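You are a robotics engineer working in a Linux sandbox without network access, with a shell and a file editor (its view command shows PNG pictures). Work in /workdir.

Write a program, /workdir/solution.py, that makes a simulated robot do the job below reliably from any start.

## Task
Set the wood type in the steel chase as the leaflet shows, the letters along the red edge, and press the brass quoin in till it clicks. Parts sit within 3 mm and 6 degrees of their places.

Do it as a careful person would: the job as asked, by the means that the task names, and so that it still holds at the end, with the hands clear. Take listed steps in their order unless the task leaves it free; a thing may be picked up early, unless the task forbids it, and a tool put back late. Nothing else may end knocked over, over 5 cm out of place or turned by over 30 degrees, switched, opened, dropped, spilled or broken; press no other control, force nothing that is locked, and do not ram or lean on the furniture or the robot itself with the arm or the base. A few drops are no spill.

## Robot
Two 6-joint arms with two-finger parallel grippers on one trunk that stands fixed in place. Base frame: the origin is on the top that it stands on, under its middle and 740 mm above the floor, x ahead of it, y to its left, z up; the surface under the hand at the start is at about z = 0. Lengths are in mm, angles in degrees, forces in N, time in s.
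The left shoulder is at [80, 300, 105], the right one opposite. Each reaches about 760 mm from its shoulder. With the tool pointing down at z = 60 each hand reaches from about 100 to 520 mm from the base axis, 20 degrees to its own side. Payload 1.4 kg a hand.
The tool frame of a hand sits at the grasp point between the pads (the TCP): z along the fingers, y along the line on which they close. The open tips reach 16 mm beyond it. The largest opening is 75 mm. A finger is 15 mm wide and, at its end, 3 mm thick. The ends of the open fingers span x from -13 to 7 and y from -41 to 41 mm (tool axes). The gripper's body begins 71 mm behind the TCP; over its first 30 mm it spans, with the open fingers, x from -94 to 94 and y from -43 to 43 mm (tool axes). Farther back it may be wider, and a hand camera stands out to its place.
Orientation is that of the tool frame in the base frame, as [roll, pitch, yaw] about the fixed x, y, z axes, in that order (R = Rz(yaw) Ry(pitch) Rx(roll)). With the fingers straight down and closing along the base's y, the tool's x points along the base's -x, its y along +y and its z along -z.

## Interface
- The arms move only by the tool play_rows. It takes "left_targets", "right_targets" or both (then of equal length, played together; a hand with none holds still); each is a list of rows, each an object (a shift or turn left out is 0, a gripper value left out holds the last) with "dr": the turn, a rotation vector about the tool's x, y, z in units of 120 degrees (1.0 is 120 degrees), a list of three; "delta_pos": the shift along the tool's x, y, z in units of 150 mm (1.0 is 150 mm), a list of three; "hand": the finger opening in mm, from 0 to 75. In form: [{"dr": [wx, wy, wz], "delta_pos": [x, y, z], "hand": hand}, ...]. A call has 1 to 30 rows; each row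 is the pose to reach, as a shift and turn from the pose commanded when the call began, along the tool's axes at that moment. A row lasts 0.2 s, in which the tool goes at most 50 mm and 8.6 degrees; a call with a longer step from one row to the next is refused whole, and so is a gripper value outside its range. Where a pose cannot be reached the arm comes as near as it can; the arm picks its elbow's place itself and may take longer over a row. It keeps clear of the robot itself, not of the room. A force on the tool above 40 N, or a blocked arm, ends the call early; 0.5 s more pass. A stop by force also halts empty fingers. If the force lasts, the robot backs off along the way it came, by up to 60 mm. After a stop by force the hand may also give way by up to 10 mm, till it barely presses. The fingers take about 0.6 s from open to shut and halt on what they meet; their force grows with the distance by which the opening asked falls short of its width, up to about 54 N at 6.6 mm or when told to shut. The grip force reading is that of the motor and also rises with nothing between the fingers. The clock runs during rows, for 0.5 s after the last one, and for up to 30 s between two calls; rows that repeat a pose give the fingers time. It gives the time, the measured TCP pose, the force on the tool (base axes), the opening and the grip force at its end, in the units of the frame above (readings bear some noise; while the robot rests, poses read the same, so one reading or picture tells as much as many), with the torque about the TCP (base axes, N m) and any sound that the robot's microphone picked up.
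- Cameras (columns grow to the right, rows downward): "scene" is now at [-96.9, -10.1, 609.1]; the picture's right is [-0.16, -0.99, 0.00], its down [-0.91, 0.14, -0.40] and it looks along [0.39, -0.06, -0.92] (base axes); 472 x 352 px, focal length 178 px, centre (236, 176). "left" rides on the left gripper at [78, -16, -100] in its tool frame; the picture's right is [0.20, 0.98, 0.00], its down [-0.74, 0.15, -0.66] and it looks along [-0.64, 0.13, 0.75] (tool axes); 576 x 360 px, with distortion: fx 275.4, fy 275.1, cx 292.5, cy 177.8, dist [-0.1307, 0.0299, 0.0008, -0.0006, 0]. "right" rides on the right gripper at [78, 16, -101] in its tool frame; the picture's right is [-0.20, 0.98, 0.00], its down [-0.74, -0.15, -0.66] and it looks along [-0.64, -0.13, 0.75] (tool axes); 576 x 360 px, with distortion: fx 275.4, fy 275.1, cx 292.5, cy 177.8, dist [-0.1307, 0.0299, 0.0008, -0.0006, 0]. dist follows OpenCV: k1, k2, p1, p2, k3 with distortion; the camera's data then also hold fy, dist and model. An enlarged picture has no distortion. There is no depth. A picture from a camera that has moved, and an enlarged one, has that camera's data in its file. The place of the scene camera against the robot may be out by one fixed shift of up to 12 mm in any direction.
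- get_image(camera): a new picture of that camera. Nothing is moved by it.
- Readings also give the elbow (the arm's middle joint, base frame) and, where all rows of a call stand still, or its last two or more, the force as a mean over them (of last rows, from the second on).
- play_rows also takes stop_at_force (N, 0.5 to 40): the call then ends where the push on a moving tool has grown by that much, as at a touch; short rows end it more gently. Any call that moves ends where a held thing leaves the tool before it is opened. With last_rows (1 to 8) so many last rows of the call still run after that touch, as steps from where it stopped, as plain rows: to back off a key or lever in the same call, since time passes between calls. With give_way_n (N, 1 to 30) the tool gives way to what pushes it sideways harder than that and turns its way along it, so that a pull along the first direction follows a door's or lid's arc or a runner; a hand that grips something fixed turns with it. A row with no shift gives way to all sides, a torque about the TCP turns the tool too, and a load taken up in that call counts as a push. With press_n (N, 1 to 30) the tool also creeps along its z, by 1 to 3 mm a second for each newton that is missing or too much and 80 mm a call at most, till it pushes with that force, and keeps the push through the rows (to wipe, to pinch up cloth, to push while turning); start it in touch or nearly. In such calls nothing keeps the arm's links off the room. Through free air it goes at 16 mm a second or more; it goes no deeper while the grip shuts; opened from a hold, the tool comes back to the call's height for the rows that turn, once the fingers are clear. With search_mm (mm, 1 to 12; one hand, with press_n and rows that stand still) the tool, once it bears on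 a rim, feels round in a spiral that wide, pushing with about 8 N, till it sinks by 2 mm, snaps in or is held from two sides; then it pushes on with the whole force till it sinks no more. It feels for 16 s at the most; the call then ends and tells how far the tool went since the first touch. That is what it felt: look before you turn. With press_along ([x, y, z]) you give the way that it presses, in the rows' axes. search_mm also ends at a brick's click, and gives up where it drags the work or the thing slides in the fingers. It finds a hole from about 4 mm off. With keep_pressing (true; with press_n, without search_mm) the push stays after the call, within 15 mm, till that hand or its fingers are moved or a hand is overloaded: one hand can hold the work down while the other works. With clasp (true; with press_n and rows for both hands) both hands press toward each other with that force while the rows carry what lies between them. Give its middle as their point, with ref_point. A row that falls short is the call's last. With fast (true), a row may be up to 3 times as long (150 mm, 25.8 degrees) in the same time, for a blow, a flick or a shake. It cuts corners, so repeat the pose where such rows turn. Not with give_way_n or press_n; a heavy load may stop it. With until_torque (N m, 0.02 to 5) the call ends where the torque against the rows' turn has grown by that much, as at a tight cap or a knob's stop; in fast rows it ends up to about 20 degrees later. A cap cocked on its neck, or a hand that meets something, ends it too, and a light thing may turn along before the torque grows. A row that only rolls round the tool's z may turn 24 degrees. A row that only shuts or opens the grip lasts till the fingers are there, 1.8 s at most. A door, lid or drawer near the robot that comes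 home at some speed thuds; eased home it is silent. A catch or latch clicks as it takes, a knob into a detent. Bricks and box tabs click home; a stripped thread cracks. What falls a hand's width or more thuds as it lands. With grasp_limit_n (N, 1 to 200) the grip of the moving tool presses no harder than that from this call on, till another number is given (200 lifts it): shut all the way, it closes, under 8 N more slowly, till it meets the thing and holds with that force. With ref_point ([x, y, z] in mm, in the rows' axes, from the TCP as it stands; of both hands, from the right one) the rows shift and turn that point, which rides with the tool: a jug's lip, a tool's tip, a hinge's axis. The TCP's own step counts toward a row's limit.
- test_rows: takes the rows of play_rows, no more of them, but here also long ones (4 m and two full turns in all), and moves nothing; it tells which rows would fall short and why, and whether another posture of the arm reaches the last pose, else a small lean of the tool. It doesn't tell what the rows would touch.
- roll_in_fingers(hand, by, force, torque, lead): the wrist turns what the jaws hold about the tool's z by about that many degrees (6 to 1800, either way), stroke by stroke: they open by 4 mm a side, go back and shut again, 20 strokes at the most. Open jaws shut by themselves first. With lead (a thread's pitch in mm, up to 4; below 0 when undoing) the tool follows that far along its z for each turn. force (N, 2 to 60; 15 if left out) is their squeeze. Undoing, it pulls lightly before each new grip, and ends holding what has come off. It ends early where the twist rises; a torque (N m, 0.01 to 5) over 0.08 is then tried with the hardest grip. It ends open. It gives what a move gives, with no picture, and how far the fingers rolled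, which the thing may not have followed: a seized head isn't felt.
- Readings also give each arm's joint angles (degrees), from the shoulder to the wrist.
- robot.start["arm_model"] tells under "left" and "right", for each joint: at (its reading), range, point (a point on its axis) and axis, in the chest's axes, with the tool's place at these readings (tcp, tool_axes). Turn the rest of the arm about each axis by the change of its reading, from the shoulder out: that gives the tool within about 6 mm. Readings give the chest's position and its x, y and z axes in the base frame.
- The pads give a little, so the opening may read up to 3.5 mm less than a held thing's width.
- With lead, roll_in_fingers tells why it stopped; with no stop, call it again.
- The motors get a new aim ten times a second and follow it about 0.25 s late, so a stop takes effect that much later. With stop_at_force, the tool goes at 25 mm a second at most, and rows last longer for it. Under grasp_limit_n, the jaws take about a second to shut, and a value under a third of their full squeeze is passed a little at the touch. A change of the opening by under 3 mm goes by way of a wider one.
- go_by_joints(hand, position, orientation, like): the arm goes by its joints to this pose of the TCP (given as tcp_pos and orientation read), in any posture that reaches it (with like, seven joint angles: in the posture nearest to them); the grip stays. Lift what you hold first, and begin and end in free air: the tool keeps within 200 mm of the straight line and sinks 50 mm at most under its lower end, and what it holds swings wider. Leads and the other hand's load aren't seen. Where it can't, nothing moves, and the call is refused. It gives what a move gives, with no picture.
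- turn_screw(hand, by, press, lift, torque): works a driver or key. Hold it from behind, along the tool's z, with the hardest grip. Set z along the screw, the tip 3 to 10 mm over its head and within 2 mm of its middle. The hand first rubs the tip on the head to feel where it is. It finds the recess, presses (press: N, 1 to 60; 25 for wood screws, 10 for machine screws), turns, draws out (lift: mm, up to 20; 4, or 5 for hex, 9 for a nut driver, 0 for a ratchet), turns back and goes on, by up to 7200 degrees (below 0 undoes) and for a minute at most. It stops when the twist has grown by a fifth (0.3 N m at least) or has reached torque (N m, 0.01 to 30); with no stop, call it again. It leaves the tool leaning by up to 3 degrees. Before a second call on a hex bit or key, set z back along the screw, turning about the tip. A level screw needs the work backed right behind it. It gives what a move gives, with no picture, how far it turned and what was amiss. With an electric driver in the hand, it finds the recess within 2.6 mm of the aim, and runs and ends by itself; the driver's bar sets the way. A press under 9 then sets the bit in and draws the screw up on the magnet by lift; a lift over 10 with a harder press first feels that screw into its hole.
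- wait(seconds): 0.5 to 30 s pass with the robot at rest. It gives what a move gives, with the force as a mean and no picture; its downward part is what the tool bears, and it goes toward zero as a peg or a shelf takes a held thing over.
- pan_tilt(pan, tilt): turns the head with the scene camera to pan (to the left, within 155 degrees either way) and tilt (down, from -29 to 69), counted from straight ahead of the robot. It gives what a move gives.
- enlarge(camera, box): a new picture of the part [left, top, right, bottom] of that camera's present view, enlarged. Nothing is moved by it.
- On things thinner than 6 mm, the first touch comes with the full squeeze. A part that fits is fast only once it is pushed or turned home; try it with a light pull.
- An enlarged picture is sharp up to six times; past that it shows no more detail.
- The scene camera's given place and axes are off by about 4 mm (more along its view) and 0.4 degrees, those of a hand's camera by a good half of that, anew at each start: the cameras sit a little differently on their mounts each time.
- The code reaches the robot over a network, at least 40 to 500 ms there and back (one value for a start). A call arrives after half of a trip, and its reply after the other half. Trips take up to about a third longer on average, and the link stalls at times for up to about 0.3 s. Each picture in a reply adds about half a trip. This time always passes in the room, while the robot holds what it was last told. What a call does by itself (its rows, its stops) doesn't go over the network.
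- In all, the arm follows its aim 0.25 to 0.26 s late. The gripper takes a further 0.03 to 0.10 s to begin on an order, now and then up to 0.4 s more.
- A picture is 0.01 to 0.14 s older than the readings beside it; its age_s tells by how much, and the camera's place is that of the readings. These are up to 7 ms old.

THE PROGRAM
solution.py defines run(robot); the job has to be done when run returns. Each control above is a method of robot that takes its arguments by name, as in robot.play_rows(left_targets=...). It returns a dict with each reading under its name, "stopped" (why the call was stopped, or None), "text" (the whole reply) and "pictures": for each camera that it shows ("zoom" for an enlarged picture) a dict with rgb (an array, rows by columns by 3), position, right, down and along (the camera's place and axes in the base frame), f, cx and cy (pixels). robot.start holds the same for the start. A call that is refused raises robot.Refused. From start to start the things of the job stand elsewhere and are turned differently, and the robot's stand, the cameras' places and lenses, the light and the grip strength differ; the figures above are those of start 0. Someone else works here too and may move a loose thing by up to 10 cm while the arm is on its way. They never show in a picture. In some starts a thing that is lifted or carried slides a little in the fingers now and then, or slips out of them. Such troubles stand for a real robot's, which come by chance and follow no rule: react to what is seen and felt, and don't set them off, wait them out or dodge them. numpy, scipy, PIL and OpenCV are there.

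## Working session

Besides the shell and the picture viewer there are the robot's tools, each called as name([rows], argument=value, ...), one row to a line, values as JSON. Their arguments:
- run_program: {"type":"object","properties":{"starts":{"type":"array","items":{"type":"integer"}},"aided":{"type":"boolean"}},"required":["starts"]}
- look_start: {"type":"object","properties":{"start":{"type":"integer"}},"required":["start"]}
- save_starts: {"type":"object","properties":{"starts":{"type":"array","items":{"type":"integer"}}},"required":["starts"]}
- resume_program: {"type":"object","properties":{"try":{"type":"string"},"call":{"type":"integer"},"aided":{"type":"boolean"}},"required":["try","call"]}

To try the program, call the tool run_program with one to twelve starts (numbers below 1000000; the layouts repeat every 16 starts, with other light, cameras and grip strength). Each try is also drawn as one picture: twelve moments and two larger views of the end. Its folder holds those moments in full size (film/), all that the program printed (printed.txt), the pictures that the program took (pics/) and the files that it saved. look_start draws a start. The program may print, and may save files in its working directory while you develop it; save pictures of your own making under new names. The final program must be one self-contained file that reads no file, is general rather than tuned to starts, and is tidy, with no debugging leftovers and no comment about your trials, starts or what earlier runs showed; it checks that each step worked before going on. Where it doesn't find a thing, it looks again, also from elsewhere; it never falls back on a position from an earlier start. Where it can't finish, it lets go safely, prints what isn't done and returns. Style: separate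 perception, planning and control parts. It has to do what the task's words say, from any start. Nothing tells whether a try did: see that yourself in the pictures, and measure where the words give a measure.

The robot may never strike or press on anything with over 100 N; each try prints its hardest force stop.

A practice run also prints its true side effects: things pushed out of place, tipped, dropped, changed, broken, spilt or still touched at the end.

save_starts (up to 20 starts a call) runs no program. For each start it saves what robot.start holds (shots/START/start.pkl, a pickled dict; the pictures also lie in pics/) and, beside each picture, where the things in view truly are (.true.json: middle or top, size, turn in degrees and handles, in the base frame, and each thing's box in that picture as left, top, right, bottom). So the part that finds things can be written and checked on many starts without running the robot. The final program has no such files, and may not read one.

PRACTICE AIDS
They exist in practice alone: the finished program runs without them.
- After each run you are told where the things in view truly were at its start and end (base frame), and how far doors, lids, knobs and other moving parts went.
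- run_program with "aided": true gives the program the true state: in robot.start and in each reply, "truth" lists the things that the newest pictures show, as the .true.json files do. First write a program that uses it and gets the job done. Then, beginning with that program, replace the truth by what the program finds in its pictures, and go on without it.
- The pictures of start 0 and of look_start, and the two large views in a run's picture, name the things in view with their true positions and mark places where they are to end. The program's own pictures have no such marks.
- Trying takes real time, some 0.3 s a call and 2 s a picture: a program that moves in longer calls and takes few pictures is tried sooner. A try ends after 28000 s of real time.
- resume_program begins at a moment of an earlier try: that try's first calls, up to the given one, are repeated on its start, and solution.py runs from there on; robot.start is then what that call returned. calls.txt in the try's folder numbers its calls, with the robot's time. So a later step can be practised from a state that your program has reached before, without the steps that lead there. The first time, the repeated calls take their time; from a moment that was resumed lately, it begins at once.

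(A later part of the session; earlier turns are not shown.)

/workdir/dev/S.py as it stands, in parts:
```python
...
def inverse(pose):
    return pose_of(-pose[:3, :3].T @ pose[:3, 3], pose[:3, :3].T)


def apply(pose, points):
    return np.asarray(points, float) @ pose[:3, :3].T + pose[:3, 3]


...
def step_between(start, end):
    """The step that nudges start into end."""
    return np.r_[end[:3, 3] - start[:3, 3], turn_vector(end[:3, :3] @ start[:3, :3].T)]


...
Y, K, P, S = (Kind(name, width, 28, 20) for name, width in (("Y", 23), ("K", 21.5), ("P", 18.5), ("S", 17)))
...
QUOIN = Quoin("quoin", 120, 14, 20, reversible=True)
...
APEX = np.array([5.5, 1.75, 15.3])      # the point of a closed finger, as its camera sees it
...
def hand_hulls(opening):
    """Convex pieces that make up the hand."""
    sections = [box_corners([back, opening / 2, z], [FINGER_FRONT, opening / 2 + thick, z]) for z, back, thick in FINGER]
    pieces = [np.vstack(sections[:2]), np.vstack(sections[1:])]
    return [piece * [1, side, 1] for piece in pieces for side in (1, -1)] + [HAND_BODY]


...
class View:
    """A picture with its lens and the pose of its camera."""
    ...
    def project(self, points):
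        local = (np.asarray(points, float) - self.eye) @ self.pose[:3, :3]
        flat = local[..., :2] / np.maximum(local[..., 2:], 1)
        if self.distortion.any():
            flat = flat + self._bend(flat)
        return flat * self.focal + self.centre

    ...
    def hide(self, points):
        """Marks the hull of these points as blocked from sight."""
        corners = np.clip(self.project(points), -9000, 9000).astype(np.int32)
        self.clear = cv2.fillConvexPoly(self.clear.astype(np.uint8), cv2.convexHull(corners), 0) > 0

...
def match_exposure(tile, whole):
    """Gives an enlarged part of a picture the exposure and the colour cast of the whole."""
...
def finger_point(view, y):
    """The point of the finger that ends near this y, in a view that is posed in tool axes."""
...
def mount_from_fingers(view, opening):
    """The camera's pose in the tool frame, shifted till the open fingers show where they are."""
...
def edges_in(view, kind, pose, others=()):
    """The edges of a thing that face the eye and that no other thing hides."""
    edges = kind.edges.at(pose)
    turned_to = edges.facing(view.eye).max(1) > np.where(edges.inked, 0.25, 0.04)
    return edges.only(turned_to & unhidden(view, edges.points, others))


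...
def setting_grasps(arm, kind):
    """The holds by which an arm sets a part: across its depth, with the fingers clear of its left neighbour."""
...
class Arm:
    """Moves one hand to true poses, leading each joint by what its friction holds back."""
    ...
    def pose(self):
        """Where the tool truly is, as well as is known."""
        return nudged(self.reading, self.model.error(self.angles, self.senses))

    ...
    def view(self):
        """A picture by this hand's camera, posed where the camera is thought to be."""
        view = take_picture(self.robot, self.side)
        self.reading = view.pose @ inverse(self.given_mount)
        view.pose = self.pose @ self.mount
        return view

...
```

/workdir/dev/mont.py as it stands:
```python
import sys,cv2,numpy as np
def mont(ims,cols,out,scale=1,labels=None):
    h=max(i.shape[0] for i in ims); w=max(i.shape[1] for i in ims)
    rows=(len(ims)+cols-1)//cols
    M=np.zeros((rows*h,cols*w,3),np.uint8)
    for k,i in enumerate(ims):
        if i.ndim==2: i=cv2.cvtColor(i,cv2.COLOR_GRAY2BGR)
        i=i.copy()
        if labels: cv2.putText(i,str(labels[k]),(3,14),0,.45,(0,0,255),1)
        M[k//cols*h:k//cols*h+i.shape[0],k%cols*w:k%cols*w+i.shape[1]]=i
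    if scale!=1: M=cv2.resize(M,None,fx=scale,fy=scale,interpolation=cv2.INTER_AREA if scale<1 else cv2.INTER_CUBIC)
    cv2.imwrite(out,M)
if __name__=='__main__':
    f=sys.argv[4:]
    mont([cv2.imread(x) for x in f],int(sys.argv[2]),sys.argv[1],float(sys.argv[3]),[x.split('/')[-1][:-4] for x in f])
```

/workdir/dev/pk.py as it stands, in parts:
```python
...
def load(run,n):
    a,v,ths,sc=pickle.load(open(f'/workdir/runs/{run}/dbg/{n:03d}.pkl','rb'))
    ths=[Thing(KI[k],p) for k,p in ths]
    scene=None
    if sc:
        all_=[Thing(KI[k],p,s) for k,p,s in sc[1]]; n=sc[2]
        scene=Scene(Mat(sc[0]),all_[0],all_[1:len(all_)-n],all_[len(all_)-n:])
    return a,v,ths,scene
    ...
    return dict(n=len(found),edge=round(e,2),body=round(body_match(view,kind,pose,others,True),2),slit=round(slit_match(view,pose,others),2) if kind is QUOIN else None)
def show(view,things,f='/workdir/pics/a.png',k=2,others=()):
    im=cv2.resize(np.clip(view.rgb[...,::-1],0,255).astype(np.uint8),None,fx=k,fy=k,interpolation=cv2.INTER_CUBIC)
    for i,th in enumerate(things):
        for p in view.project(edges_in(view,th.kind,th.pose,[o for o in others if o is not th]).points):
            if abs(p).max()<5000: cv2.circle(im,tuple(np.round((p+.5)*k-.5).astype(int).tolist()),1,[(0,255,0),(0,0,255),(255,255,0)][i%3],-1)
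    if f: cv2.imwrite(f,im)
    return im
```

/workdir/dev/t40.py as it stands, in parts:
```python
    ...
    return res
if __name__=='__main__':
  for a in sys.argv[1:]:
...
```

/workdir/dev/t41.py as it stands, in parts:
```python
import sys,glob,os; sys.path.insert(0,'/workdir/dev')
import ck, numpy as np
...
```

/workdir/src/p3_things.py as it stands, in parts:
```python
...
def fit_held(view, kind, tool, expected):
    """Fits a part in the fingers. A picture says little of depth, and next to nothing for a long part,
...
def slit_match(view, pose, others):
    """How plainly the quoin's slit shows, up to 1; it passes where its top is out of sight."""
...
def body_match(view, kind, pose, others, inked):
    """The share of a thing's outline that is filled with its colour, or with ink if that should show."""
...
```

```bash
cd /workdir && cat > dev/mp.py <<'EOF'
import sys,cv2,glob
from mont import mont
# mp.py cols run n n n ...   (the pictures that the program took)
ims=[]
for a in sys.argv[3:]:
    f=glob.glob(f'/workdir/runs/{sys.argv[2]}/pics/{int(a):03d}_*.png')[0]; im=cv2.imread(f); im=cv2.resize(im,(576,round(im.shape[0]*576/im.shape[1])))
    cv2.putText(im,a,(5,15),0,.5,(255,255,255),1); ims.append(im)
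H=max(i.shape[0] for i in ims); ims=[cv2.copyMakeBorder(i,0,H-i.shape[0],0,0,cv2.BORDER_CONSTANT) for i in ims]
mont(ims,int(sys.argv[1]),'/workdir/pics/a.png',1)
EOF
cd dev && python3 mp.py 3 066_start143 681 690 697 710 714 723 729 742 746 && cd .. && grep -n "def fit_held" -A40 src/p3_things.py; grep -n "def setting_grasps" -A30 src/p6_plans.py
```

```text
227:def fit_held(view, kind, tool, expected):
228-    """Fits a part in the fingers. A picture says little of depth, and next to nothing for a long part,
229-    so the part is taken to be as expected unless it has plainly slid or swung."""
230-    doubts = spread([4, 0.5, 4, 1, 8, 1], tool)
231-    seen = fit(view, kind, expected, doubts if kind.is_block else spread([1, 0.5, 0.02, 1, 0.02, 1], tool), 2)
232-    if not seen.is_sure:
233-        pinch = tool @ pose_of(EZ * (TIP - 4))
234-        starts = [shifted(nudged(pinch, np.r_[0, 0, 0, swing * tool[:3, 1]]) @ inverse(pinch) @ expected, -sink * EZ)
235-                  for swing in (0, -10, 10, -22, 22, -38, 38) for sink in (0, 4, 8)]
236-        starts += [shifted(expected, tool[:3, :3] @ [x, 0, z]) for x in (-7, -3.5, 3.5, 7) for z in (0, 4) if kind.is_block]
237-        swung = best_of(fit(view, kind, start, doubts, 2) for start in starts)
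238-        trace('   swung', round(seen.score, 2), round(swung.score, 2))
239-        if swung.score > seen.score + (0 if kind.is_block else 0.2):
240-            seen = swung
241-    slide = seen.middle - apply(expected, kind.middle)
242-    across = slide @ unit(np.cross(seen.middle - view.eye, tool[:3, 1]))
243-    swing = step_between(expected, seen.pose)[3:] @ tool[:3, 1]
244-    trace('fit_held', round(seen.score, 2), (slide @ tool[:3, :3]).round(1), 'across', round(across, 1), 'swing', round(swing, 1))
245-    return seen if seen.score > 0.4 and (abs(across) > 1.8 or abs(swing) > 3.5) else Thing(kind, expected, seen.score)
246-
247-
248-def glyph_misfit(view, part):
249-    """How far the picture's edges lie off the glyph's, in mm, once shift, stretch and blur are allowed for."""
250-    edges = edges_in(view, part.kind, part.pose)
251-    edges = edges.only(edges.inked)
252-    found, weights, pixels, normals = find_edges(view, edges, 0.45 * view.scale(part.middle))
253-    slope = np.stack([((view.project(edges.points + 0.1 * axis) - pixels) * normals).sum(1) * 10
254-                      for axis in part.pose[:3, :2].T], 1)
255-    x, y, _ = apply(inverse(part.pose), edges.points).T[..., None]
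256-    causes, trusted = np.c_[slope, slope * x, slope * y, np.ones(len(slope))], weights
257-    for _ in range(4):
258-        misses = found - causes @ np.linalg.lstsq(causes * trusted[:, None], found * trusted, rcond=None)[0]
259-        trusted = weights / (1 + misses ** 2)
260-    return np.average(np.minimum(np.abs(misses) / norm(slope, axis=1), 0.35), weights=weights ** 2 + 1e-6)
261-
262-
263-def right_way_round(view, part):
264-    """The part as it is or half turned, whichever its glyph bears out; an S is nearly the same both ways."""
265-    ways = [fit(view, part.kind, pose, [2, 2, 0.1, 0.1, 0.1, 0.5], 1.2) for pose in (part.pose, part.pose @ HALF_TURN)]
266-    plain, turned = (glyph_misfit(view, way) for way in ways)
267-    trace('   S misfit', round(plain, 3), round(turned, 3))
171:def setting_grasps(arm, kind):
172-    """The holds by which an arm sets a part: across its depth, with the fingers clear of its left neighbour."""
173-    facing = -arm.outward
174-    if kind.is_block:
175-        offset = max((13.5 if facing > 0 else 8) - kind.width / 2, 0)
176-    else:
177-        offset = 10 * facing        # so that the hand's camera sees one end
178-    pose = pose_of([offset, 0, SET_TIPS + 3 * (kind is QUOIN) + TIP], tool_axes(-EY * facing, -EZ))
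179-    poses = [pose, HALF_TURN @ pose] if kind.reversible else [pose]
180-    return [Grasp(arm, pose, kind.depth) for pose in poses]
181-
182-
183-def setting_costs(space, chase, arms, slot):
184-    """How awkward a slot is for each arm that reaches it."""
185-    tools = {arm: shifted(chase.pose @ slot.pose @ setting_grasps(arm, slot.kind)[0].pose, EZ * 45) for arm in arms}
186-    costs = {arm: 1.5 * space.pose_cost(arm, tool, slot.kind.depth) for arm, tool in tools.items()}
187-    return {arm: cost for arm, cost in costs.items() if cost < math.inf}
188-
189-
190-def moving_grasps(arm, part):
191-    """Holds across either of a part's level sides, with the hand upright or leaning. The plain ones are
192-    at its middle; others are higher up, or toward the ends of a long part."""
193-    kind = part.kind
194-    upward = np.abs(part.pose[2, :3]).argmax()
195-    down = -np.eye(3)[upward] * np.sign(part.pose[2, upward])
196-    sizes = kind.high - kind.low
197-    leans = (0, 10, 20, 29, STEEPEST, 45)
198-    rises, offsets = (0, 0.2 * sizes[upward]), (0,) if kind.is_block else (10, 35, -35)
199-    if part.is_on_end:
200-        leans, rises, offsets = (52, 62, 70), (10, 30), (0,)
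201-    elif upward == 1 and not kind.is_block:
```

View /workdir/pics/a.png

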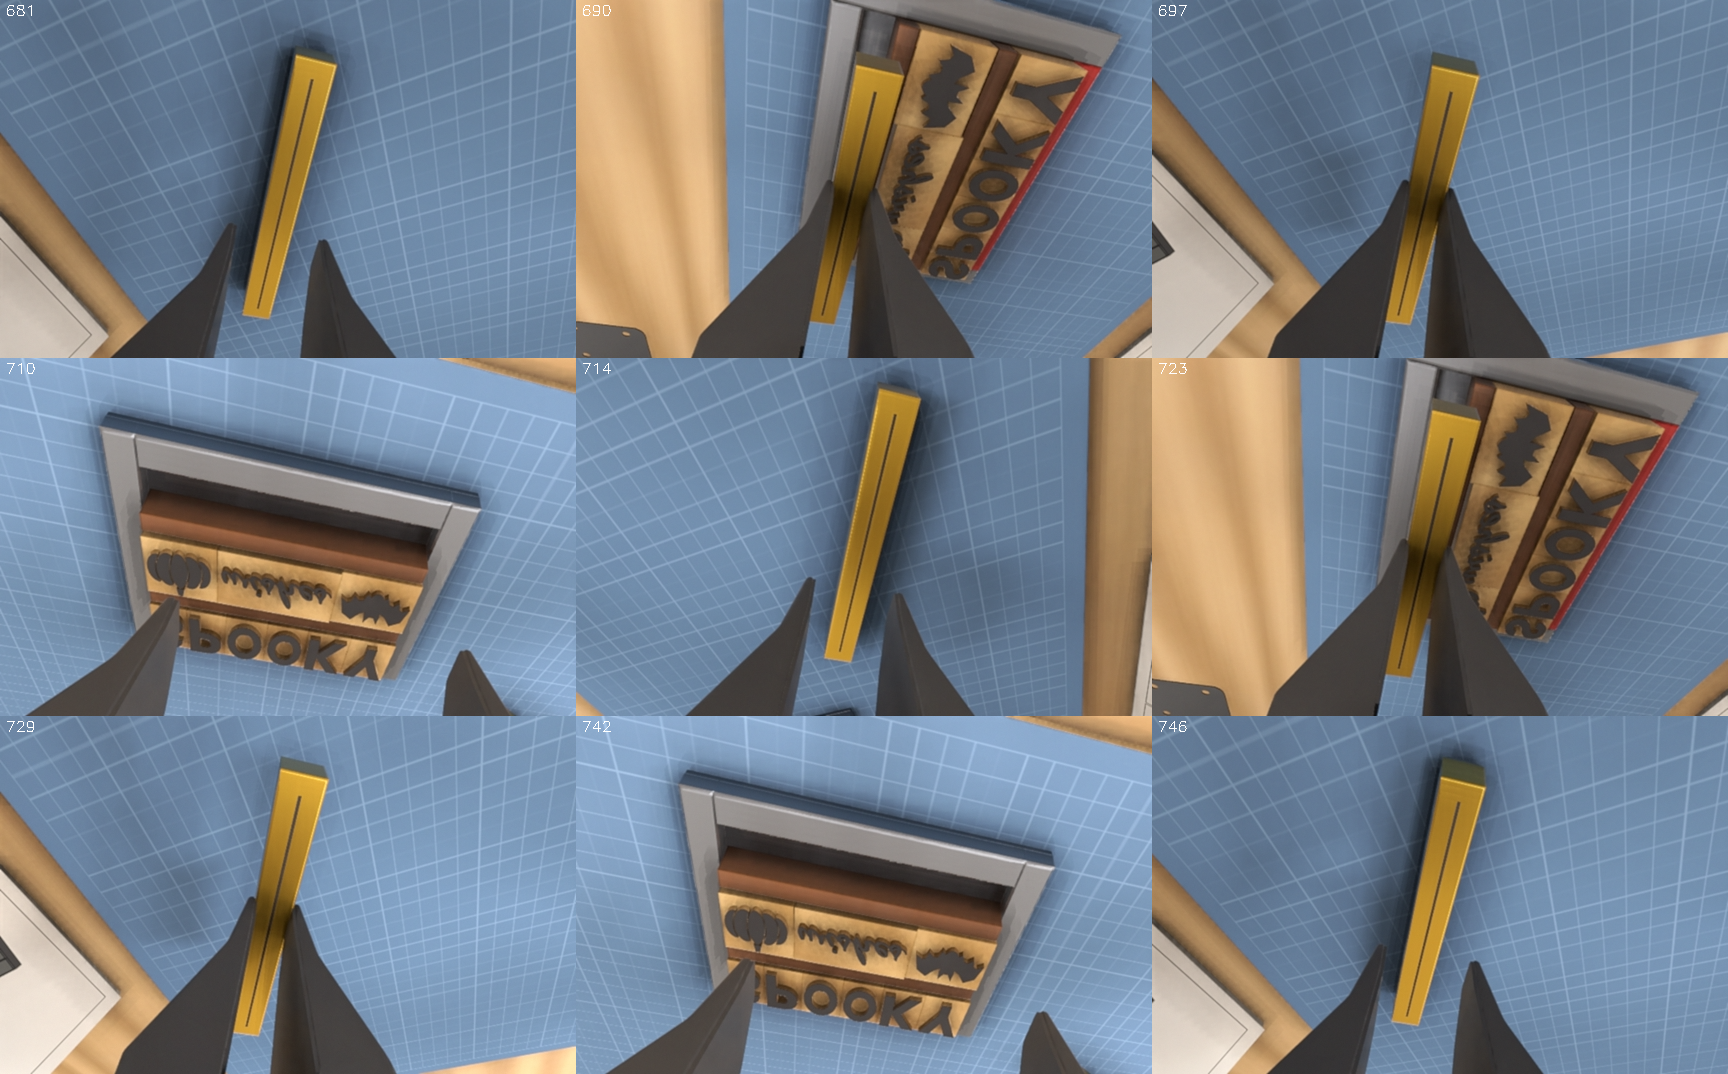

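```bash
cd /workdir && sed -n 1,140p src/p2_view.py; grep -n "def mount_from_fingers" -A32 src/*.py; grep -n "def fit(" -B2 -A50 src/p3_things.py; grep -n "def view" -A14 src/p7_arm.py; grep -n "given_mount" src/p7_arm.py; cat runs/066_start143/pics/690_zoom.json
```

```text
# ======================================================================================
# Perception: pictures, and where they were taken
# ======================================================================================

MAT_TONE = np.array([-0.4, 2.5, 0.0])


class View:
    """A picture with its lens and the pose of its camera."""

    def __init__(self, picture):
        self.rgb = picture["rgb"]
        self.size = np.array(self.rgb.shape[1::-1])
        self.focal = np.array([picture["f"], picture.get("fy", picture["f"])])
        self.centre = np.array([picture["cx"], picture["cy"]]) - 0.5
        self.distortion = np.array(picture.get("dist", np.zeros(5)), float)
        axes = np.array([picture["right"], picture["down"], picture["along"]], float).T
        self.pose = pose_of(picture["position"], Rotation.from_matrix(axes).as_matrix())
        self.clear = np.pad(np.ones(self.size[::-1] - 4, bool), 2)

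    @property
    def eye(self):
        return self.pose[:3, 3]

    def _bend(self, flat):
        k1, k2, p1, p2, k3 = self.distortion
        x, y = flat[..., 0], flat[..., 1]
        r2 = np.minimum(x * x + y * y, 3)
        gain = r2 * (k1 + r2 * (k2 + r2 * k3))
        return np.stack([x * gain + 2 * p1 * x * y + p2 * (r2 + 2 * x * x),
                         y * gain + 2 * p2 * x * y + p1 * (r2 + 2 * y * y)], -1)

    def project(self, points):
        local = (np.asarray(points, float) - self.eye) @ self.pose[:3, :3]
        flat = local[..., :2] / np.maximum(local[..., 2:], 1)
        if self.distortion.any():
            flat = flat + self._bend(flat)
        return flat * self.focal + self.centre

    def rays(self, pixels):
        """Directions of pixels in the camera's own axes."""
        bent = flat = (np.asarray(pixels, float) - self.centre) / self.focal
        for _ in range(10 if self.distortion.any() else 0):
            flat = bent - self._bend(flat)
        return np.concatenate([flat, np.ones_like(flat[..., :1])], -1)

    def on_level(self, pixels, height):
        """Where the rays of pixels meet the level plane at that height."""
        rays = self.rays(pixels) @ self.pose[:3, :3].T
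        return self.eye + rays * (height - self.eye[2]) / np.minimum(rays[..., 2:], -1e-3)

    def shows(self, pixels):
        """Which pixels lie in the picture and aren't hidden by the robot."""
        columns, rows = np.moveaxis(np.clip(np.round(pixels), 0, self.size - 1).astype(int), -1, 0)
        return self.clear[rows, columns]

    def hide(self, points):
        """Marks the hull of these points as blocked from sight."""
        corners = np.clip(self.project(points), -9000, 9000).astype(np.int32)
        self.clear = cv2.fillConvexPoly(self.clear.astype(np.uint8), cv2.convexHull(corners), 0) > 0

    def scale(self, point):
        """Pixels per mm at that point."""
        return self.focal[0] / max((point - self.eye) @ self.pose[:3, 2], 1)

    @cached_property
    def colours(self):
        return cv2.GaussianBlur(self.rgb.astype(np.float32), (0, 0), 0.7)

    @cached_property
    def raw_tones(self):
        return np.log(self.colours + 15) @ np.float32([[1, 0.17, 0.5], [0, 0.17, -1], [-1, 0.17, 0.5]])

    @cached_property
    def cast(self):
        """The colour cast, as judged by the mat: the coolest of the things that aren't dark."""
        few = self.raw_tones[::3, ::3].reshape(-1, 3)
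        lit = few[few[:, 1] > np.median(few[:, 1]) - 0.3]
        coolest = lit[lit[:, 0] < np.percentile(lit[:, 0], 2) + 0.13]
        return np.float32((np.median(coolest, 0) - MAT_TONE) * [1, 0, 1])

    @cached_property
    def tones(self):
        """Warmth, lightness and purpleness."""
        return self.raw_tones - self.cast

    @cached_property
    def blue(self):
        return is_blue(self.tones)


def match_exposure(tile, whole):
    """Gives an enlarged part of a picture the exposure and the colour cast of the whole."""
    small = cv2.resize(tile.rgb, (40, 30), interpolation=cv2.INTER_AREA)
    pixels = (np.dstack(np.meshgrid(np.arange(40), np.arange(30))) + 0.5) * tile.size / [40, 30]
    wanted = sample(whole.colours, tile.rays(pixels)[..., :2] * whole.focal + whole.centre)
    fair = np.maximum(small, wanted).max(2) < 235
    if fair.sum() > 20:
        tile.rgb = tile.rgb * np.float32(wanted[fair].mean(0) / small[fair].mean(0))
    tile.cast = whole.cast


def top_view(views, low, high, height, scale):
    """Views from one eye, pieced together as a picture of the level area from low to high."""
    eye = views[0].eye
    columns, rows = ((np.array(high) - low)[::-1] * scale).astype(int)
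    top = View({"rgb": np.zeros((rows, columns, 3), np.float32), "f": (eye[2] - height) * scale,
                "cx": (high[1] - eye[1]) * scale, "cy": (high[0] - eye[0]) * scale,
                "position": eye, "right": -EY, "down": -EX, "along": -EZ})
    ground = top.on_level(np.dstack(np.meshgrid(np.arange(columns), np.arange(rows))), height)
    shown = np.zeros((rows, columns), bool)
    for view in views:
        corners = view.size * box_corners([0, 0], [1, 1])
        reached = np.clip(top.project(view.on_level(corners, height)), 0, top.size).astype(int)
        (left, upper), (right, lower) = (reached.min(0), reached.max(0)) if len(views) > 1 else ((0, 0), top.size)
        if left < right and upper < lower:
            area = np.s_[upper:lower, left:right]
            pixels = view.project(ground[area])
            taken = view.shows(pixels)
            painted = taken | ~shown[area] & ((pixels >= 0) & (pixels < view.size)).all(2)
            top.rgb[area][painted] = sample(view.rgb, pixels)[painted]
            shown[area] |= taken
    top.clear &= shown
    top.cast = views[0].cast
    return top


def sample(image, pixels):
    """The image's values at these (rows x columns x 2) pixel positions."""
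    pixels = np.asarray(pixels, np.float32)
    return cv2.remap(image, pixels[..., 0], pixels[..., 1], cv2.INTER_LINEAR,
                     borderMode=cv2.BORDER_REPLICATE)


def is_blue(tones):
    return tones[..., 0] < MAT_TONE[0] / 2


def finger_point(view, y):
    """The point of the finger that ends near this y, in a view that is posed in tool axes."""
src/p2_view.py:156:def mount_from_fingers(view, opening):
src/p2_view.py-157-    """The camera's pose in the tool frame, shifted till the open fingers show where they are."""
src/p2_view.py-158-    apart = opening + 2 * APEX[1]
src/p2_view.py-159-    points = [finger_point(view, side * apart / 2) for side in (-1, 1)]
src/p2_view.py-160-    if any(point is None for point in points):
src/p2_view.py-161-        return None
src/p2_view.py-162-    rays = unit(np.array(points) - view.eye)
src/p2_view.py-163-    lengths, misfit, _, _ = np.linalg.lstsq(rays.T * [-1, 1], apart * EY, rcond=None)
src/p2_view.py-164-    shift = APEX * [1, 0, 1] - view.eye - lengths @ rays / 2
src/p2_view.py-165-    return shifted(view.pose, shift) if misfit[0] < 1.5 and norm(shift) < 10 else None
src/p2_view.py-166-
src/p2_view.py-167-
src/p2_view.py-168-def grid_lines(view):
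src/p2_view.py-169-    """Rays to points on the mat's light lines, and the planes through the eye that hold them."""
src/p2_view.py-170-    image = cv2.GaussianBlur(view.rgb.astype(np.float32), (0, 0), 1.0)
src/p2_view.py-171-    on_mat = cv2.erode((view.blue & view.clear).astype(np.uint8), np.ones((7, 7)), borderValue=0) > 0
src/p2_view.py-172-    grey = np.log(image.mean(2) + 5)
src/p2_view.py-173-    gx, gy, gxx, gyy, gxy = (cv2.Sobel(grey, cv2.CV_32F, dx, dy, scale=2 ** (dx + dy) / 16)
src/p2_view.py-174-                             for dx, dy in ((1, 0), (0, 1), (2, 0), (0, 2), (1, 1)))
src/p2_view.py-175-    root = np.hypot((gxx - gyy) / 2, gxy)
src/p2_view.py-176-    across, along = (gxx + gyy) / 2 - root, (gxx + gyy) / 2 + root
src/p2_view.py-177-    angle = np.arctan2(cv2.GaussianBlur(-gxy, (0, 0), 1.5), cv2.GaussianBlur((gyy - gxx) / 2, (0, 0), 1.5)) / 2
src/p2_view.py-178-    offset = -(gx * np.cos(angle) + gy * np.sin(angle)) / np.minimum(across, -1e-6)
src/p2_view.py-179-    found = on_mat & (across < -0.006) & (np.abs(offset) < 0.6) & (np.abs(along) < -0.5 * across)
src/p2_view.py-180-    normals = np.stack([np.cos(angle[found]), np.sin(angle[found])], 1)
src/p2_view.py-181-    pixels = np.argwhere(found)[:, ::-1] + offset[found][:, None] * normals
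src/p2_view.py-182-    if len(pixels) < 50:
src/p2_view.py-183-        return np.zeros((0, 3)), np.zeros((0, 3))
src/p2_view.py-184-    tangents, tree = normals[:, ::-1] * [-1, 1], cKDTree(pixels)
src/p2_view.py-185-    for span in (4, 9):
src/p2_view.py-186-        (miss_a, a), (miss_b, b) = tree.query(pixels + span * tangents), tree.query(pixels - span * tangents)
src/p2_view.py-187-        met = np.maximum(miss_a, miss_b) < 1.3
src/p2_view.py-188-        tangents = np.where(met[:, None], unit(pixels[a] - pixels[b]), tangents)
154-
155-
156:def fit(view, kind, pose, doubts, reach=2.5, others=(), ground=None):
157-    """Fits a pose to the picture. It is held to the given one within doubts (mm, degrees, or their
158-    information matrix), or to one of rest where a ground is given. reach is the search in mm."""
159-    expected, scale = pose, view.scale(pose[:3, 3])
160-    for width in np.maximum(reach * scale * np.array([1, 0.8, 0.6, 0.45, 0.3, 0.2, 0.15]), 1):
161-        edges = edges_in(view, kind, pose, others)
162-        if len(edges.points) < 10:
163-            break
164-        found, weights, pixels, normals = find_edges(view, edges, width)
165-        gradient = np.stack([((view.project(edges.points + 0.1 * axis) - pixels) * normals).sum(1) * 10
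166-                             for axis in np.eye(3)], 1)
167-        slope = np.c_[gradient, np.radians(np.cross(edges.points - pose[:3, 3], gradient))]
168-        if ground:
169-            expected, uneven = ground.settled(kind, pose)
170-            lean = 0.6 if kind.is_block else 0.25
171-            doubts = [3, 3, 0.3, lean, lean, 5] if uneven else [3, 3, 0.05, 0.1, 0.1, 5]
172-        prior, step = doubts if np.ndim(doubts) == 2 else spread(doubts), np.zeros(6)
173-        for _ in range(3):
174-            weighted = slope.T * weights / (1 + ((found - slope @ step) / (0.7 * width)) ** 2) ** 2
175-            step = np.linalg.solve(weighted @ slope + prior, weighted @ found + prior @ step_between(pose, expected))
176-        pose = nudged(pose, step)
177-    return Thing(kind, pose, match(view, kind, pose, others), norm(pose[:3, 3] - view.eye))
178-
179-
180-def fit_resting(view, kind, pose, ground, others=(), reach=2.5):
181-    """Fits a thing that lies still."""
182-    return fit(view, kind, ground.settled(kind, pose)[0], None, reach, others, ground)
183-
184-
185-def best_of(things):
186-    return max(things, key=lambda thing: thing.score)
187-
188-
189-def fit_in_chase(view, part, slot, scene):
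190-    """Fits a part that was left on the chase's floor near its slot, or a block that rides on something there."""
191-    kind, home, others = part.kind, scene.chase.pose @ slot.pose, scene.around(part)
192-    x, y, _ = apply(inverse(home), part.pose[:3, 3])
193-    doubts = spread([3, 3, 0.1, 0.2, 0.2, 4] if kind.is_block else [0.1, 3, 0.1, 0.2, 0.2, 4], home)
194-
195-    def fits(ys):
196-        starts = raster((x, 0, 3) if kind.is_block else [0], ys, (0, 2.5, 6) if kind is QUOIN else [0])
197-        return [fit(view, kind, home @ pose_of(start), doubts, 1.5, others) for start in starts]
198-
199-    flat = best_of(fits((y, y - 2.5, y + 2.5)))
200-    if kind is STRIP and not flat.is_sure:
201-        flat = best_of([flat, *fits(-np.arange(0, slot.runway, 2.5))])
202-    if not kind.is_block or flat.score > 0.85:
203-        return flat
204-    raised = best_of(fit(view, kind, start, [3, 3, 4, 6, 6, 4], 2.5, others)
205-                     for start in (flat.pose, part.pose, shifted(flat.pose, 5 * EZ)))
206-    trace('   flat/raised', round(flat.score, 2), round(raised.score, 2), step_between(flat.pose, raised.pose).round(1))
232:    def view(self):
233-        """A picture by this hand's camera, posed where the camera is thought to be."""
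234-        view = take_picture(self.robot, self.side)
235-        self.reading = view.pose @ inverse(self.given_mount)
236-        view.pose = self.pose @ self.mount
237-        return view
238-
239-    def fix(self, camera, anchored):
240-        """Takes in where the camera truly was for its last picture."""
241-        self.model.learn(self.angles, self.senses, step_between(self.reading, camera @ inverse(self.mount)), anchored)
77:        self.given_mount = inverse(self.reading) @ View(start["pictures"][side]).pose
78:        self.mount = self.given_mount
235:        self.reading = view.pose @ inverse(self.given_mount)
{"position": [206.9, 72.2, 182.4], "right": [0.9873, 0.1571, 0.0267], "down": [0.0966, -0.723, 0.684], "along": [0.1267, -0.6727, -0.7289], "f": 366.3, "cx": 280.6, "cy": 245.4, "age_s": 0.112}
```

```bash
cd /workdir && cat > dev/h143.py <<'EOF'
import sys,glob,json,pickle,cv2,numpy as np
sys.path.insert(0,'/workdir/dev')
import S
from S import *
np.set_printoptions(suppress=True,linewidth=200,precision=2)
D='/workdir/runs/066_start143/pics/'
def pic(n):
    f=glob.glob(D+f'{n:03d}_*.png')[0]; d=json.load(open(f[:-3]+'json')); d['rgb']=cv2.imread(f)[...,::-1].copy(); return View(d)
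def overlay(view,things):
    im=np.clip(view.rgb[...,::-1],0,255).astype(np.uint8).copy(); im[~view.clear]=(im[~view.clear]*[.8,.8,1]).astype(np.uint8)
    for th in things:
        for p in view.project(S.edges_in(view,th.kind,th.pose).points):
            if abs(p).max()<5000: cv2.circle(im,tuple(np.round(p).astype(int).tolist()),1,(0,255,0),-1)
    return im
if __name__=='__main__':
    print([f.split('/')[-1] for f in sorted(glob.glob(D+'*left.png'))][:8])
EOF
python3 dev/h143.py; sed -n 66,80p src/p7_arm.py; sed -n 140,155p src/p2_view.py; grep -n "def match(" -A32 src/p3_things.py; ls shots | head -30
```

```text
['000_left.png', '1000_left.png', '1013_left.png', '1026_left.png', '1032_left.png', '156_left.png', '160_left.png', '162_left.png']

    def __init__(self, robot, side):
        start = robot.start
        self.robot, self.side, self.outward = robot, side, 1 if side == "left" else -1
        chest = pose_of(start["chest position"], np.array(start["chest axes"]).T)
        self.kinematics = Kinematics(start["arm_model"][side], chest)
        self.model = ArmModel(self.kinematics)
        self.bias, self.band = np.zeros(6), DEAD_BAND
        self.senses = np.zeros(6)
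        self.heard = []         # the sounds during this arm's moves
        self._take(start)
        self.given_mount = inverse(self.reading) @ View(start["pictures"][side]).pose
        self.mount = self.given_mount
        self.held = None        # the part in the hand, with its pose in the tool's frame
        self.command = self.reading         # the pose that the robot was last told
    """The point of the finger that ends near this y, in a view that is posed in tool axes."""
    ys, zs = np.arange(y - 12, y + 12, 0.1), np.arange(2, 32, 0.1)
    pixels = view.project(np.stack(np.broadcast_arrays(APEX[0], ys[None], zs[:, None]), -1))
    light = sample(view.colours[..., 2], pixels)
    dark = light < (np.percentile(light, 2) + np.median(light[-80:])) / 2
    if not dark[0].any():
        return None
    patches = cv2.connectedComponents(np.uint8(dark))[1]
    finger = patches == np.bincount(patches[0][dark[0]]).argmax()
    last = np.flatnonzero(np.r_[99, finger.sum(1)] > 12)[-1] - 1
    beyond = is_blue(sample(view.tones, pixels))[last + 5:]
    if last < 30 or finger[last - 20].sum() > 75 or not beyond.size or beyond.mean() < 0.9:
        return None
    return np.array([APEX[0], ys[np.nonzero(finger[last - 6:last])[1]].mean(), zs[last]])


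333:def match(view, kind, pose, others=()):
334-    """How well a pose explains the picture: near 1 for the right one, under 0.5 for most others."""
335-    edges = edges_in(view, kind, pose, others)
336-    edges = edges.only(~edges.inked & view.shows(view.project(edges.points)))
337-    if len(edges.points) < 15:
338-        return 0.0
339-    tolerance = max(1.0, 0.5 * view.scale(pose[:3, 3]))
340-    found, weights, _, _ = find_edges(view, edges, 1.5 * tolerance)
341-    score = np.average(weights * np.exp(-(found / tolerance) ** 2 / 2), weights=np.where(edges.facing(view.eye).min(1) > 0, 0.4, 1))
342-    if kind is QUOIN:
343-        score *= 0.6 + 0.4 * slit_match(view, pose, others)
344-    if kind.is_block:
345-        glyph, share = glyph_match(view, kind, pose, others)
346-        score = 0.3 * score + 0.7 * glyph if share else (0.6 + 0.26 * relief_match(view, kind, pose, others)) * score
347-    inked = kind is CHASE or (view.eye - apply(pose, EZ * kind.height)) @ pose[:3, 2] > 0
348-    return score * body_match(view, kind, pose, others, inked) ** 2
349-
350-
351-class Finder:
352-    """Tries out poses of things about a spot of a top view."""
353-
354-    STEP = 2        # pixels between the places tried
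355-    BORDER = 110
356-
357-    def __init__(self, top, ground):
358-        self.top, self.ground = top, ground
359-
360-    @cached_property
361-    def responses(self):
362-        """How strong the edges of each direction are about each place: any edges, then those of ink."""
363-        top = self.top
364-        off_mat = cv2.dilate((~top.blue).astype(np.uint8), np.ones((3, 3))) * top.clear
365-        across, down = (cv2.Sobel(top.tones, cv2.CV_32F, dx, 1 - dx, scale=1 / 8) * off_mat[..., None] for dx in (1, 0))
0
1
10
11
12
13
14
15
2
3
4
5
6
7
8
9
```

save_starts(starts=[143])

```text
shots/143: start.pkl, pics/000_scene.true.json, pics/000_right.true.json, pics/000_left.true.json
```

```bash
cd /workdir && cat > dev/h143b.py <<'EOF'
from h143 import *
from mont import mont
S.trace=lambda *a,**k: print('   ',*a)
class R: start=pickle.load(open('/workdir/shots/143/start.pkl','rb'))
arm=Arm(R,'left')
whole=pic(156); z=pic(157); match_exposure(z,whole); z.pose=arm.given_mount
m=mount_from_fingers(z,75.0); print('mount',None if m is None else step_between(arm.given_mount,m))
if m is None: m=arm.given_mount
ims=[]
cast=pic(160).cast
for n in (690,697,723,729,755,768):
    whole=pic(n-1); whole.cast=cast; z=pic(n); match_exposure(z,whole)
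    tool=whole.pose@inverse(arm.given_mount); z.pose=tool@m
    for hull in hand_hulls(12.): z.hide(apply(tool,hull))
    exp=tool@inverse(setting_grasps(arm,QUOIN)[0].pose)
    print(n); seen=fit_held(z,QUOIN,tool,exp)
    print(n,round(seen.score,2),step_between(setting_grasps(arm,QUOIN)[0].pose,inverse(seen.pose)@tool), 'slit',slit_match(z,seen.pose,()),'body',body_match(z,QUOIN,seen.pose,(),True))
    ims.append(overlay(z,[seen]))
mont(ims,3,'/workdir/pics/a.png',1)
EOF
cd dev; python3 h143b.py; grep -n "def body_match" -A30 ../src/p3_things.py;  grep -n "def slit_match" -A20 ../src/p3_things.py
```

```text
mount None
690
690 0.58 [ -1.19   2.81   5.96  -2.05 -14.17  -1.2 ] slit 1.0 body 1
315:def body_match(view, kind, pose, others, inked):
316-    """The share of a thing's outline that is filled with its colour, or with ink if that should show."""
317-    points = apply(pose, kind.bulk)
318-    pixels = view.project(points)[None]
319-    shown = view.shows(pixels[0]) & unhidden(view, points, others)
320-    warmth, _, purple = sample(view.tones, pixels)[0][shown].T
321-    if kind is STRIP:
322-        fitting = (purple + 0.06 * warmth > 0) & (warmth > 0.1) & (purple < 0.25)
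323-    elif kind is QUOIN:
324-        on_top = points[shown, 2] > points[:, 2].max() - 2
325-        fitting = (purple + 0.2 * warmth < 0.02) & (warmth > np.where(on_top, 0.25, -0.2))
326-    else:
327-        fitting = (warmth > (-0.2 if inked else 0.25)) & ((purple > -0.26) & (purple < 0.25) | (kind is CHASE))
328-        if kind.is_block and np.sum(warmth > 0.3) < 0.12 * len(warmth):
329-            return 0.0
330-    return min(fitting.mean() / 0.9, 1) if shown.mean() > 0.2 else 0.0
331-
332-
333-def match(view, kind, pose, others=()):
334-    """How well a pose explains the picture: near 1 for the right one, under 0.5 for most others."""
335-    edges = edges_in(view, kind, pose, others)
336-    edges = edges.only(~edges.inked & view.shows(view.project(edges.points)))
337-    if len(edges.points) < 15:
338-        return 0.0
339-    tolerance = max(1.0, 0.5 * view.scale(pose[:3, 3]))
340-    found, weights, _, _ = find_edges(view, edges, 1.5 * tolerance)
341-    score = np.average(weights * np.exp(-(found / tolerance) ** 2 / 2), weights=np.where(edges.facing(view.eye).min(1) > 0, 0.4, 1))
342-    if kind is QUOIN:
343-        score *= 0.6 + 0.4 * slit_match(view, pose, others)
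344-    if kind.is_block:
345-        glyph, share = glyph_match(view, kind, pose, others)
303:def slit_match(view, pose, others):
304-    """How plainly the quoin's slit shows, up to 1; it passes where its top is out of sight."""
305-    x, y = np.meshgrid(np.arange(-48, 49, 4), np.arange(-4.5, 4.6, 0.5))
306-    points = apply(pose, np.dstack([x, y, np.full(x.shape, QUOIN.height)]))
307-    pixels = view.project(points)
308-    shown = view.shows(pixels).all(0) & unhidden(view, points[9], others)
309-    if unit(view.eye - points[9, 12]) @ pose[:3, 2] < 0.35 or shown.sum() < 5:
310-        return 0.9
311-    warmth = np.median(sample(view.tones[..., 0], pixels)[:, shown], 1)
312-    return np.clip((min(warmth[:5].max(), warmth[-5:].max()) - warmth[5:-5].min()) / 0.1, 0, 1)
313-
314-
315-def body_match(view, kind, pose, others, inked):
316-    """The share of a thing's outline that is filled with its colour, or with ink if that should show."""
317-    points = apply(pose, kind.bulk)
318-    pixels = view.project(points)[None]
319-    shown = view.shows(pixels[0]) & unhidden(view, points, others)
320-    warmth, _, purple = sample(view.tones, pixels)[0][shown].T
321-    if kind is STRIP:
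322-        fitting = (purple + 0.06 * warmth > 0) & (warmth > 0.1) & (purple < 0.25)
323-    elif kind is QUOIN:Traceback (most recent call last):
  File "/workdir/dev/h143b.py", line 18, in <module>
    ims.append(overlay(z,[seen]))
               ~~~~~~~^^^^^^^^^^
  File "/workdir/dev/h143.py", line 12, in overlay
    for p in view.project(S.edges_in(view,th.kind,th.pose).points):
                          ^^^^^^^^^^
AttributeError: 'Kind' object has no attribute 'edges_in'
```

View /workdir/pics/a.png

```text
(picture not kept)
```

```bash
cd /workdir/dev && sed -i 's/^import S$/import S as M/; s/S\.edges_in/edges_in/' h143.py && sed -i 's/^S.trace=/M.trace=/' h143b.py && ls ../runs/066_start143/pics | grep png | sed -n '/^15[0-9]/p;/^16[0-9]/p;/^17[0-9]/p' | tr '\n' ' '; python3 mp.py 3 066_start143 156 157 160 161 162 $(ls ../runs/066_start143/pics | grep -E '^1(6[3-9]|7[0-9])_.*png' | head -4 | cut -c1-3); grep -n "def clear_spots" -A16 ../src/p6_plans.py
```

```text
156_left.png 157_zoom.png 160_left.png 161_zoom.png 162_left.png 165_left.png 166_zoom.png 176_left.png 177_zoom.png 361:def clear_spots(scene, arm):
362-    """Bare places on the mat in easy reach of an arm, the best first."""
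363-    cells = apply(scene.mat.pose, raster(range(-100, 101, 20), range(-340, 341, 20), [0]))
364-    free = np.min([scene.mat.inset(cells)] + [thing.distance(cells) for thing in scene.things], 0)
365-    reach = norm((cells - arm.kinematics.points[0])[:, :2], axis=1)
366-    merit = np.minimum(free, 90) - 0.2 * np.abs(reach - 320) - 0.1 * norm(cells - scene.mat.pose[:3, 3], axis=1)
367-    return cells[np.argsort(-merit)][:72:12]
368-
369-
370-def side_views(space, arms, chase, slot):
371-    """How awkward it is for each arm to look at a slot's row from the robot's side, and the tool's pose for that."""
372-    spot = apply(chase.pose, [0, slot.pose[1, 3], WALL])
373-    for arm, heading, lean in itertools.product(arms, (0, -15, 15), (15, 5)):
374-        rotation = chase.pose[:3, :3] @ upright(heading - 90) @ turn(-EY * lean)
375-        tool = pose_of(spot - rotation @ (arm.mount[:3, 3] + [-90, 0, 215]), rotation)
376-        yield space.pose_cost(arm, tool, 75) + abs(heading) / 15 + (lean < 10), arm, tool
377-
```

View /workdir/pics/a.png

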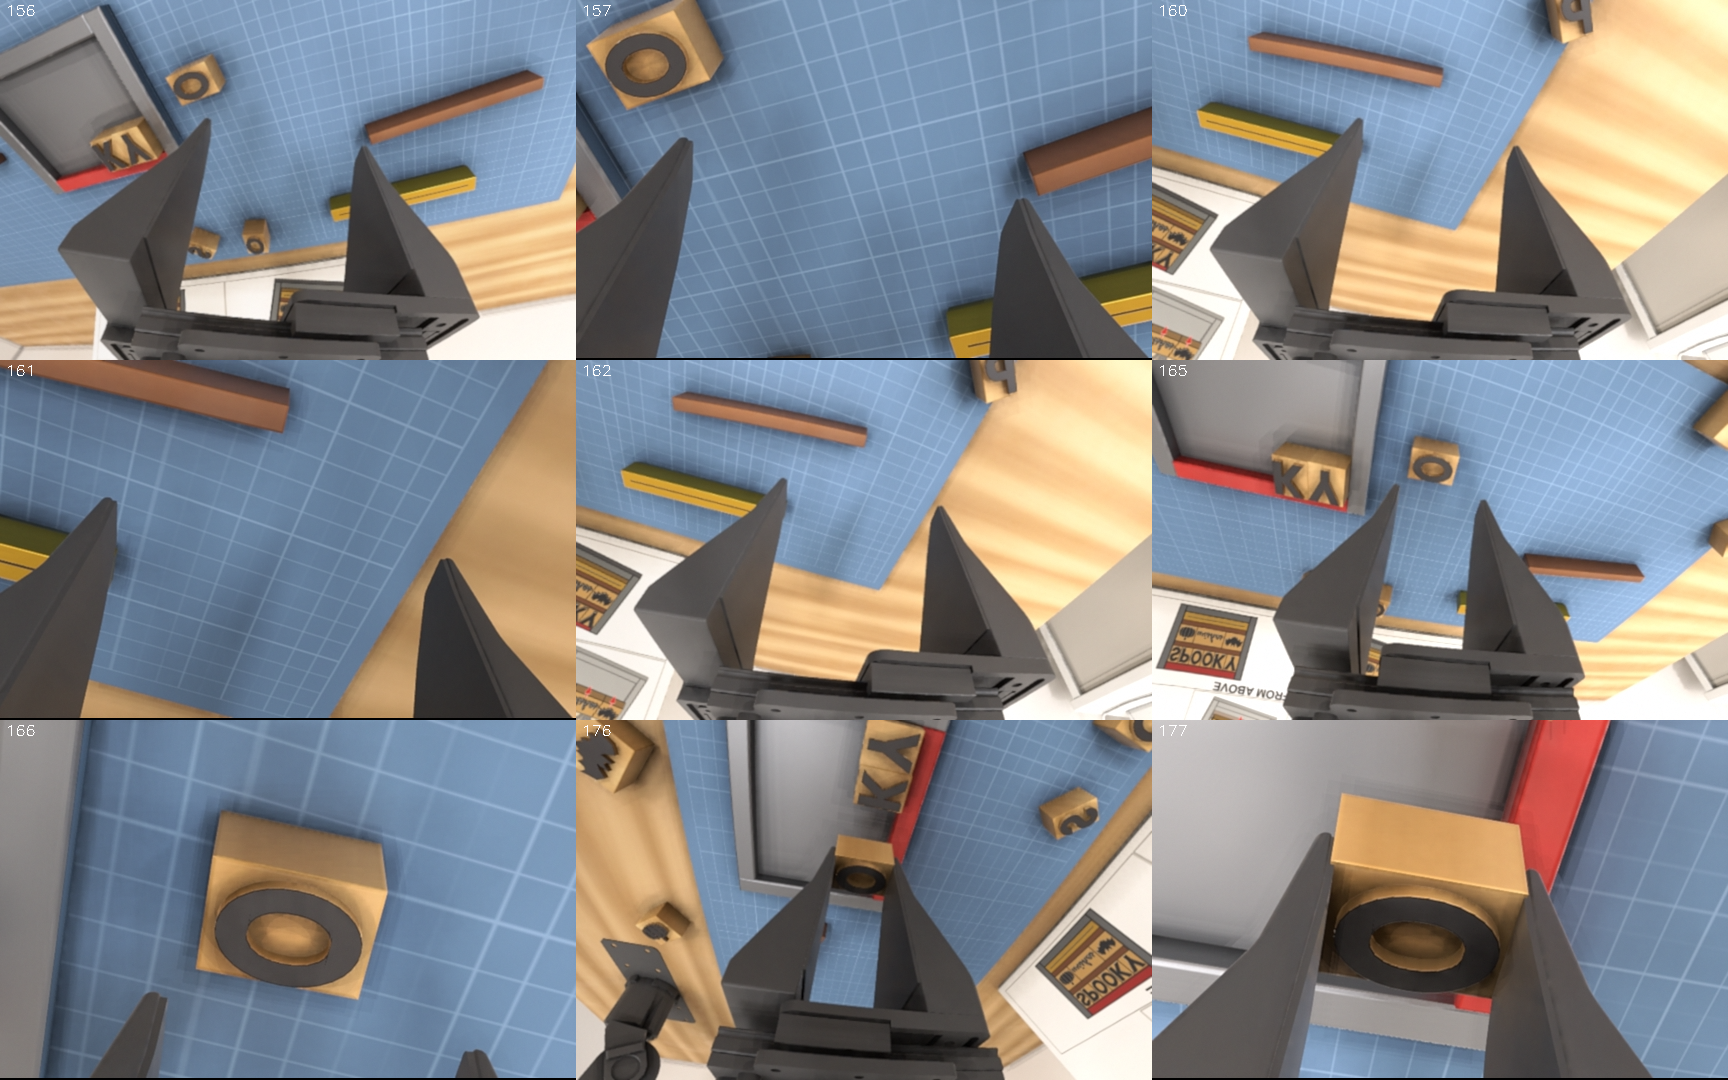

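```bash
cd /workdir/dev && cat > h143c.py <<'EOF'
from h143 import *
class R: start=pickle.load(open('/workdir/shots/143/start.pkl','rb'))
arm=Arm(R,'left')
for n in (157,161):
    whole=pic(n-1); z=pic(n); match_exposure(z,whole); z.pose=arm.given_mount
    print(n,[finger_point(z,s*(75+2*APEX[1])/2) for s in (-1,1)], mount_from_fingers(z,75.0) is not None)
    old=M.is_blue; M.is_blue=lambda t: np.ones(t.shape[:-1],bool); z.__dict__.pop('blue',None)
    m=mount_from_fingers(z,75.0); print('  without the background test',[finger_point(z,s*(75+2*APEX[1])/2) for s in (-1,1)],None if m is None else m[:3,3]-arm.given_mount[:3,3]); M.is_blue=old
print(APEX)
EOF
python3 h143c.py; cd ..; grep -h "fingers " runs/*/trace.txt | grep -v TROUBLE | awk '{print $3,$4}' | sed 's/\[.*/found/' | sort | uniq -c; for f in runs/*/trace.txt; do grep -E "\] fingers " $f | awk -v f=$f '{s=s" "$3":"($4=="None"?"N":"Y")} END{if(s~/N/)print f,s}'; done | tail -40
```

```text
157 [array([  5.5 , -44.25,  20.6 ]), None] False
  without the background test [array([  5.5 , -44.25,  20.6 ]), array([ 5.5 , 38.03, 19.7 ])] [-3.42  3.61  0.79]
161 [array([  5.5 , -44.23,  20.6 ]), None] False
  without the background test [array([  5.5 , -44.23,  20.6 ]), array([ 5.5 , 38.33, 20.3 ])] [-3.61  3.57  0.82]
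[ 5.5   1.75 15.3 ]
     16 left None
     88 left found
     11 right None
     88 right found
runs/021_start41/trace.txt  right:N right:Y left:Y
runs/021_start44/trace.txt  right:Y left:N left:N left:Y
runs/023_start57/trace.txt  right:N right:N right:Y left:Y
runs/031_start73/trace.txt  right:N right:N right:N right:N right:N left:Y
runs/032_start66/trace.txt  right:Y left:N left:N left:Y
runs/039_start66/trace.txt  right:Y left:N left:N left:Y
runs/039_start91/trace.txt  right:Y left:N left:N left:Y
runs/041_start92/trace.txt  right:Y left:N left:N left:N left:N
runs/043_start105/trace.txt  right:N right:Y left:Y
runs/043_start109/trace.txt  left:N left:N left:N left:Y right:Y
runs/046_start121/trace.txt  right:N right:N right:Y left:Y
runs/051_start126/trace.txt  right:Y left:N left:Y
```

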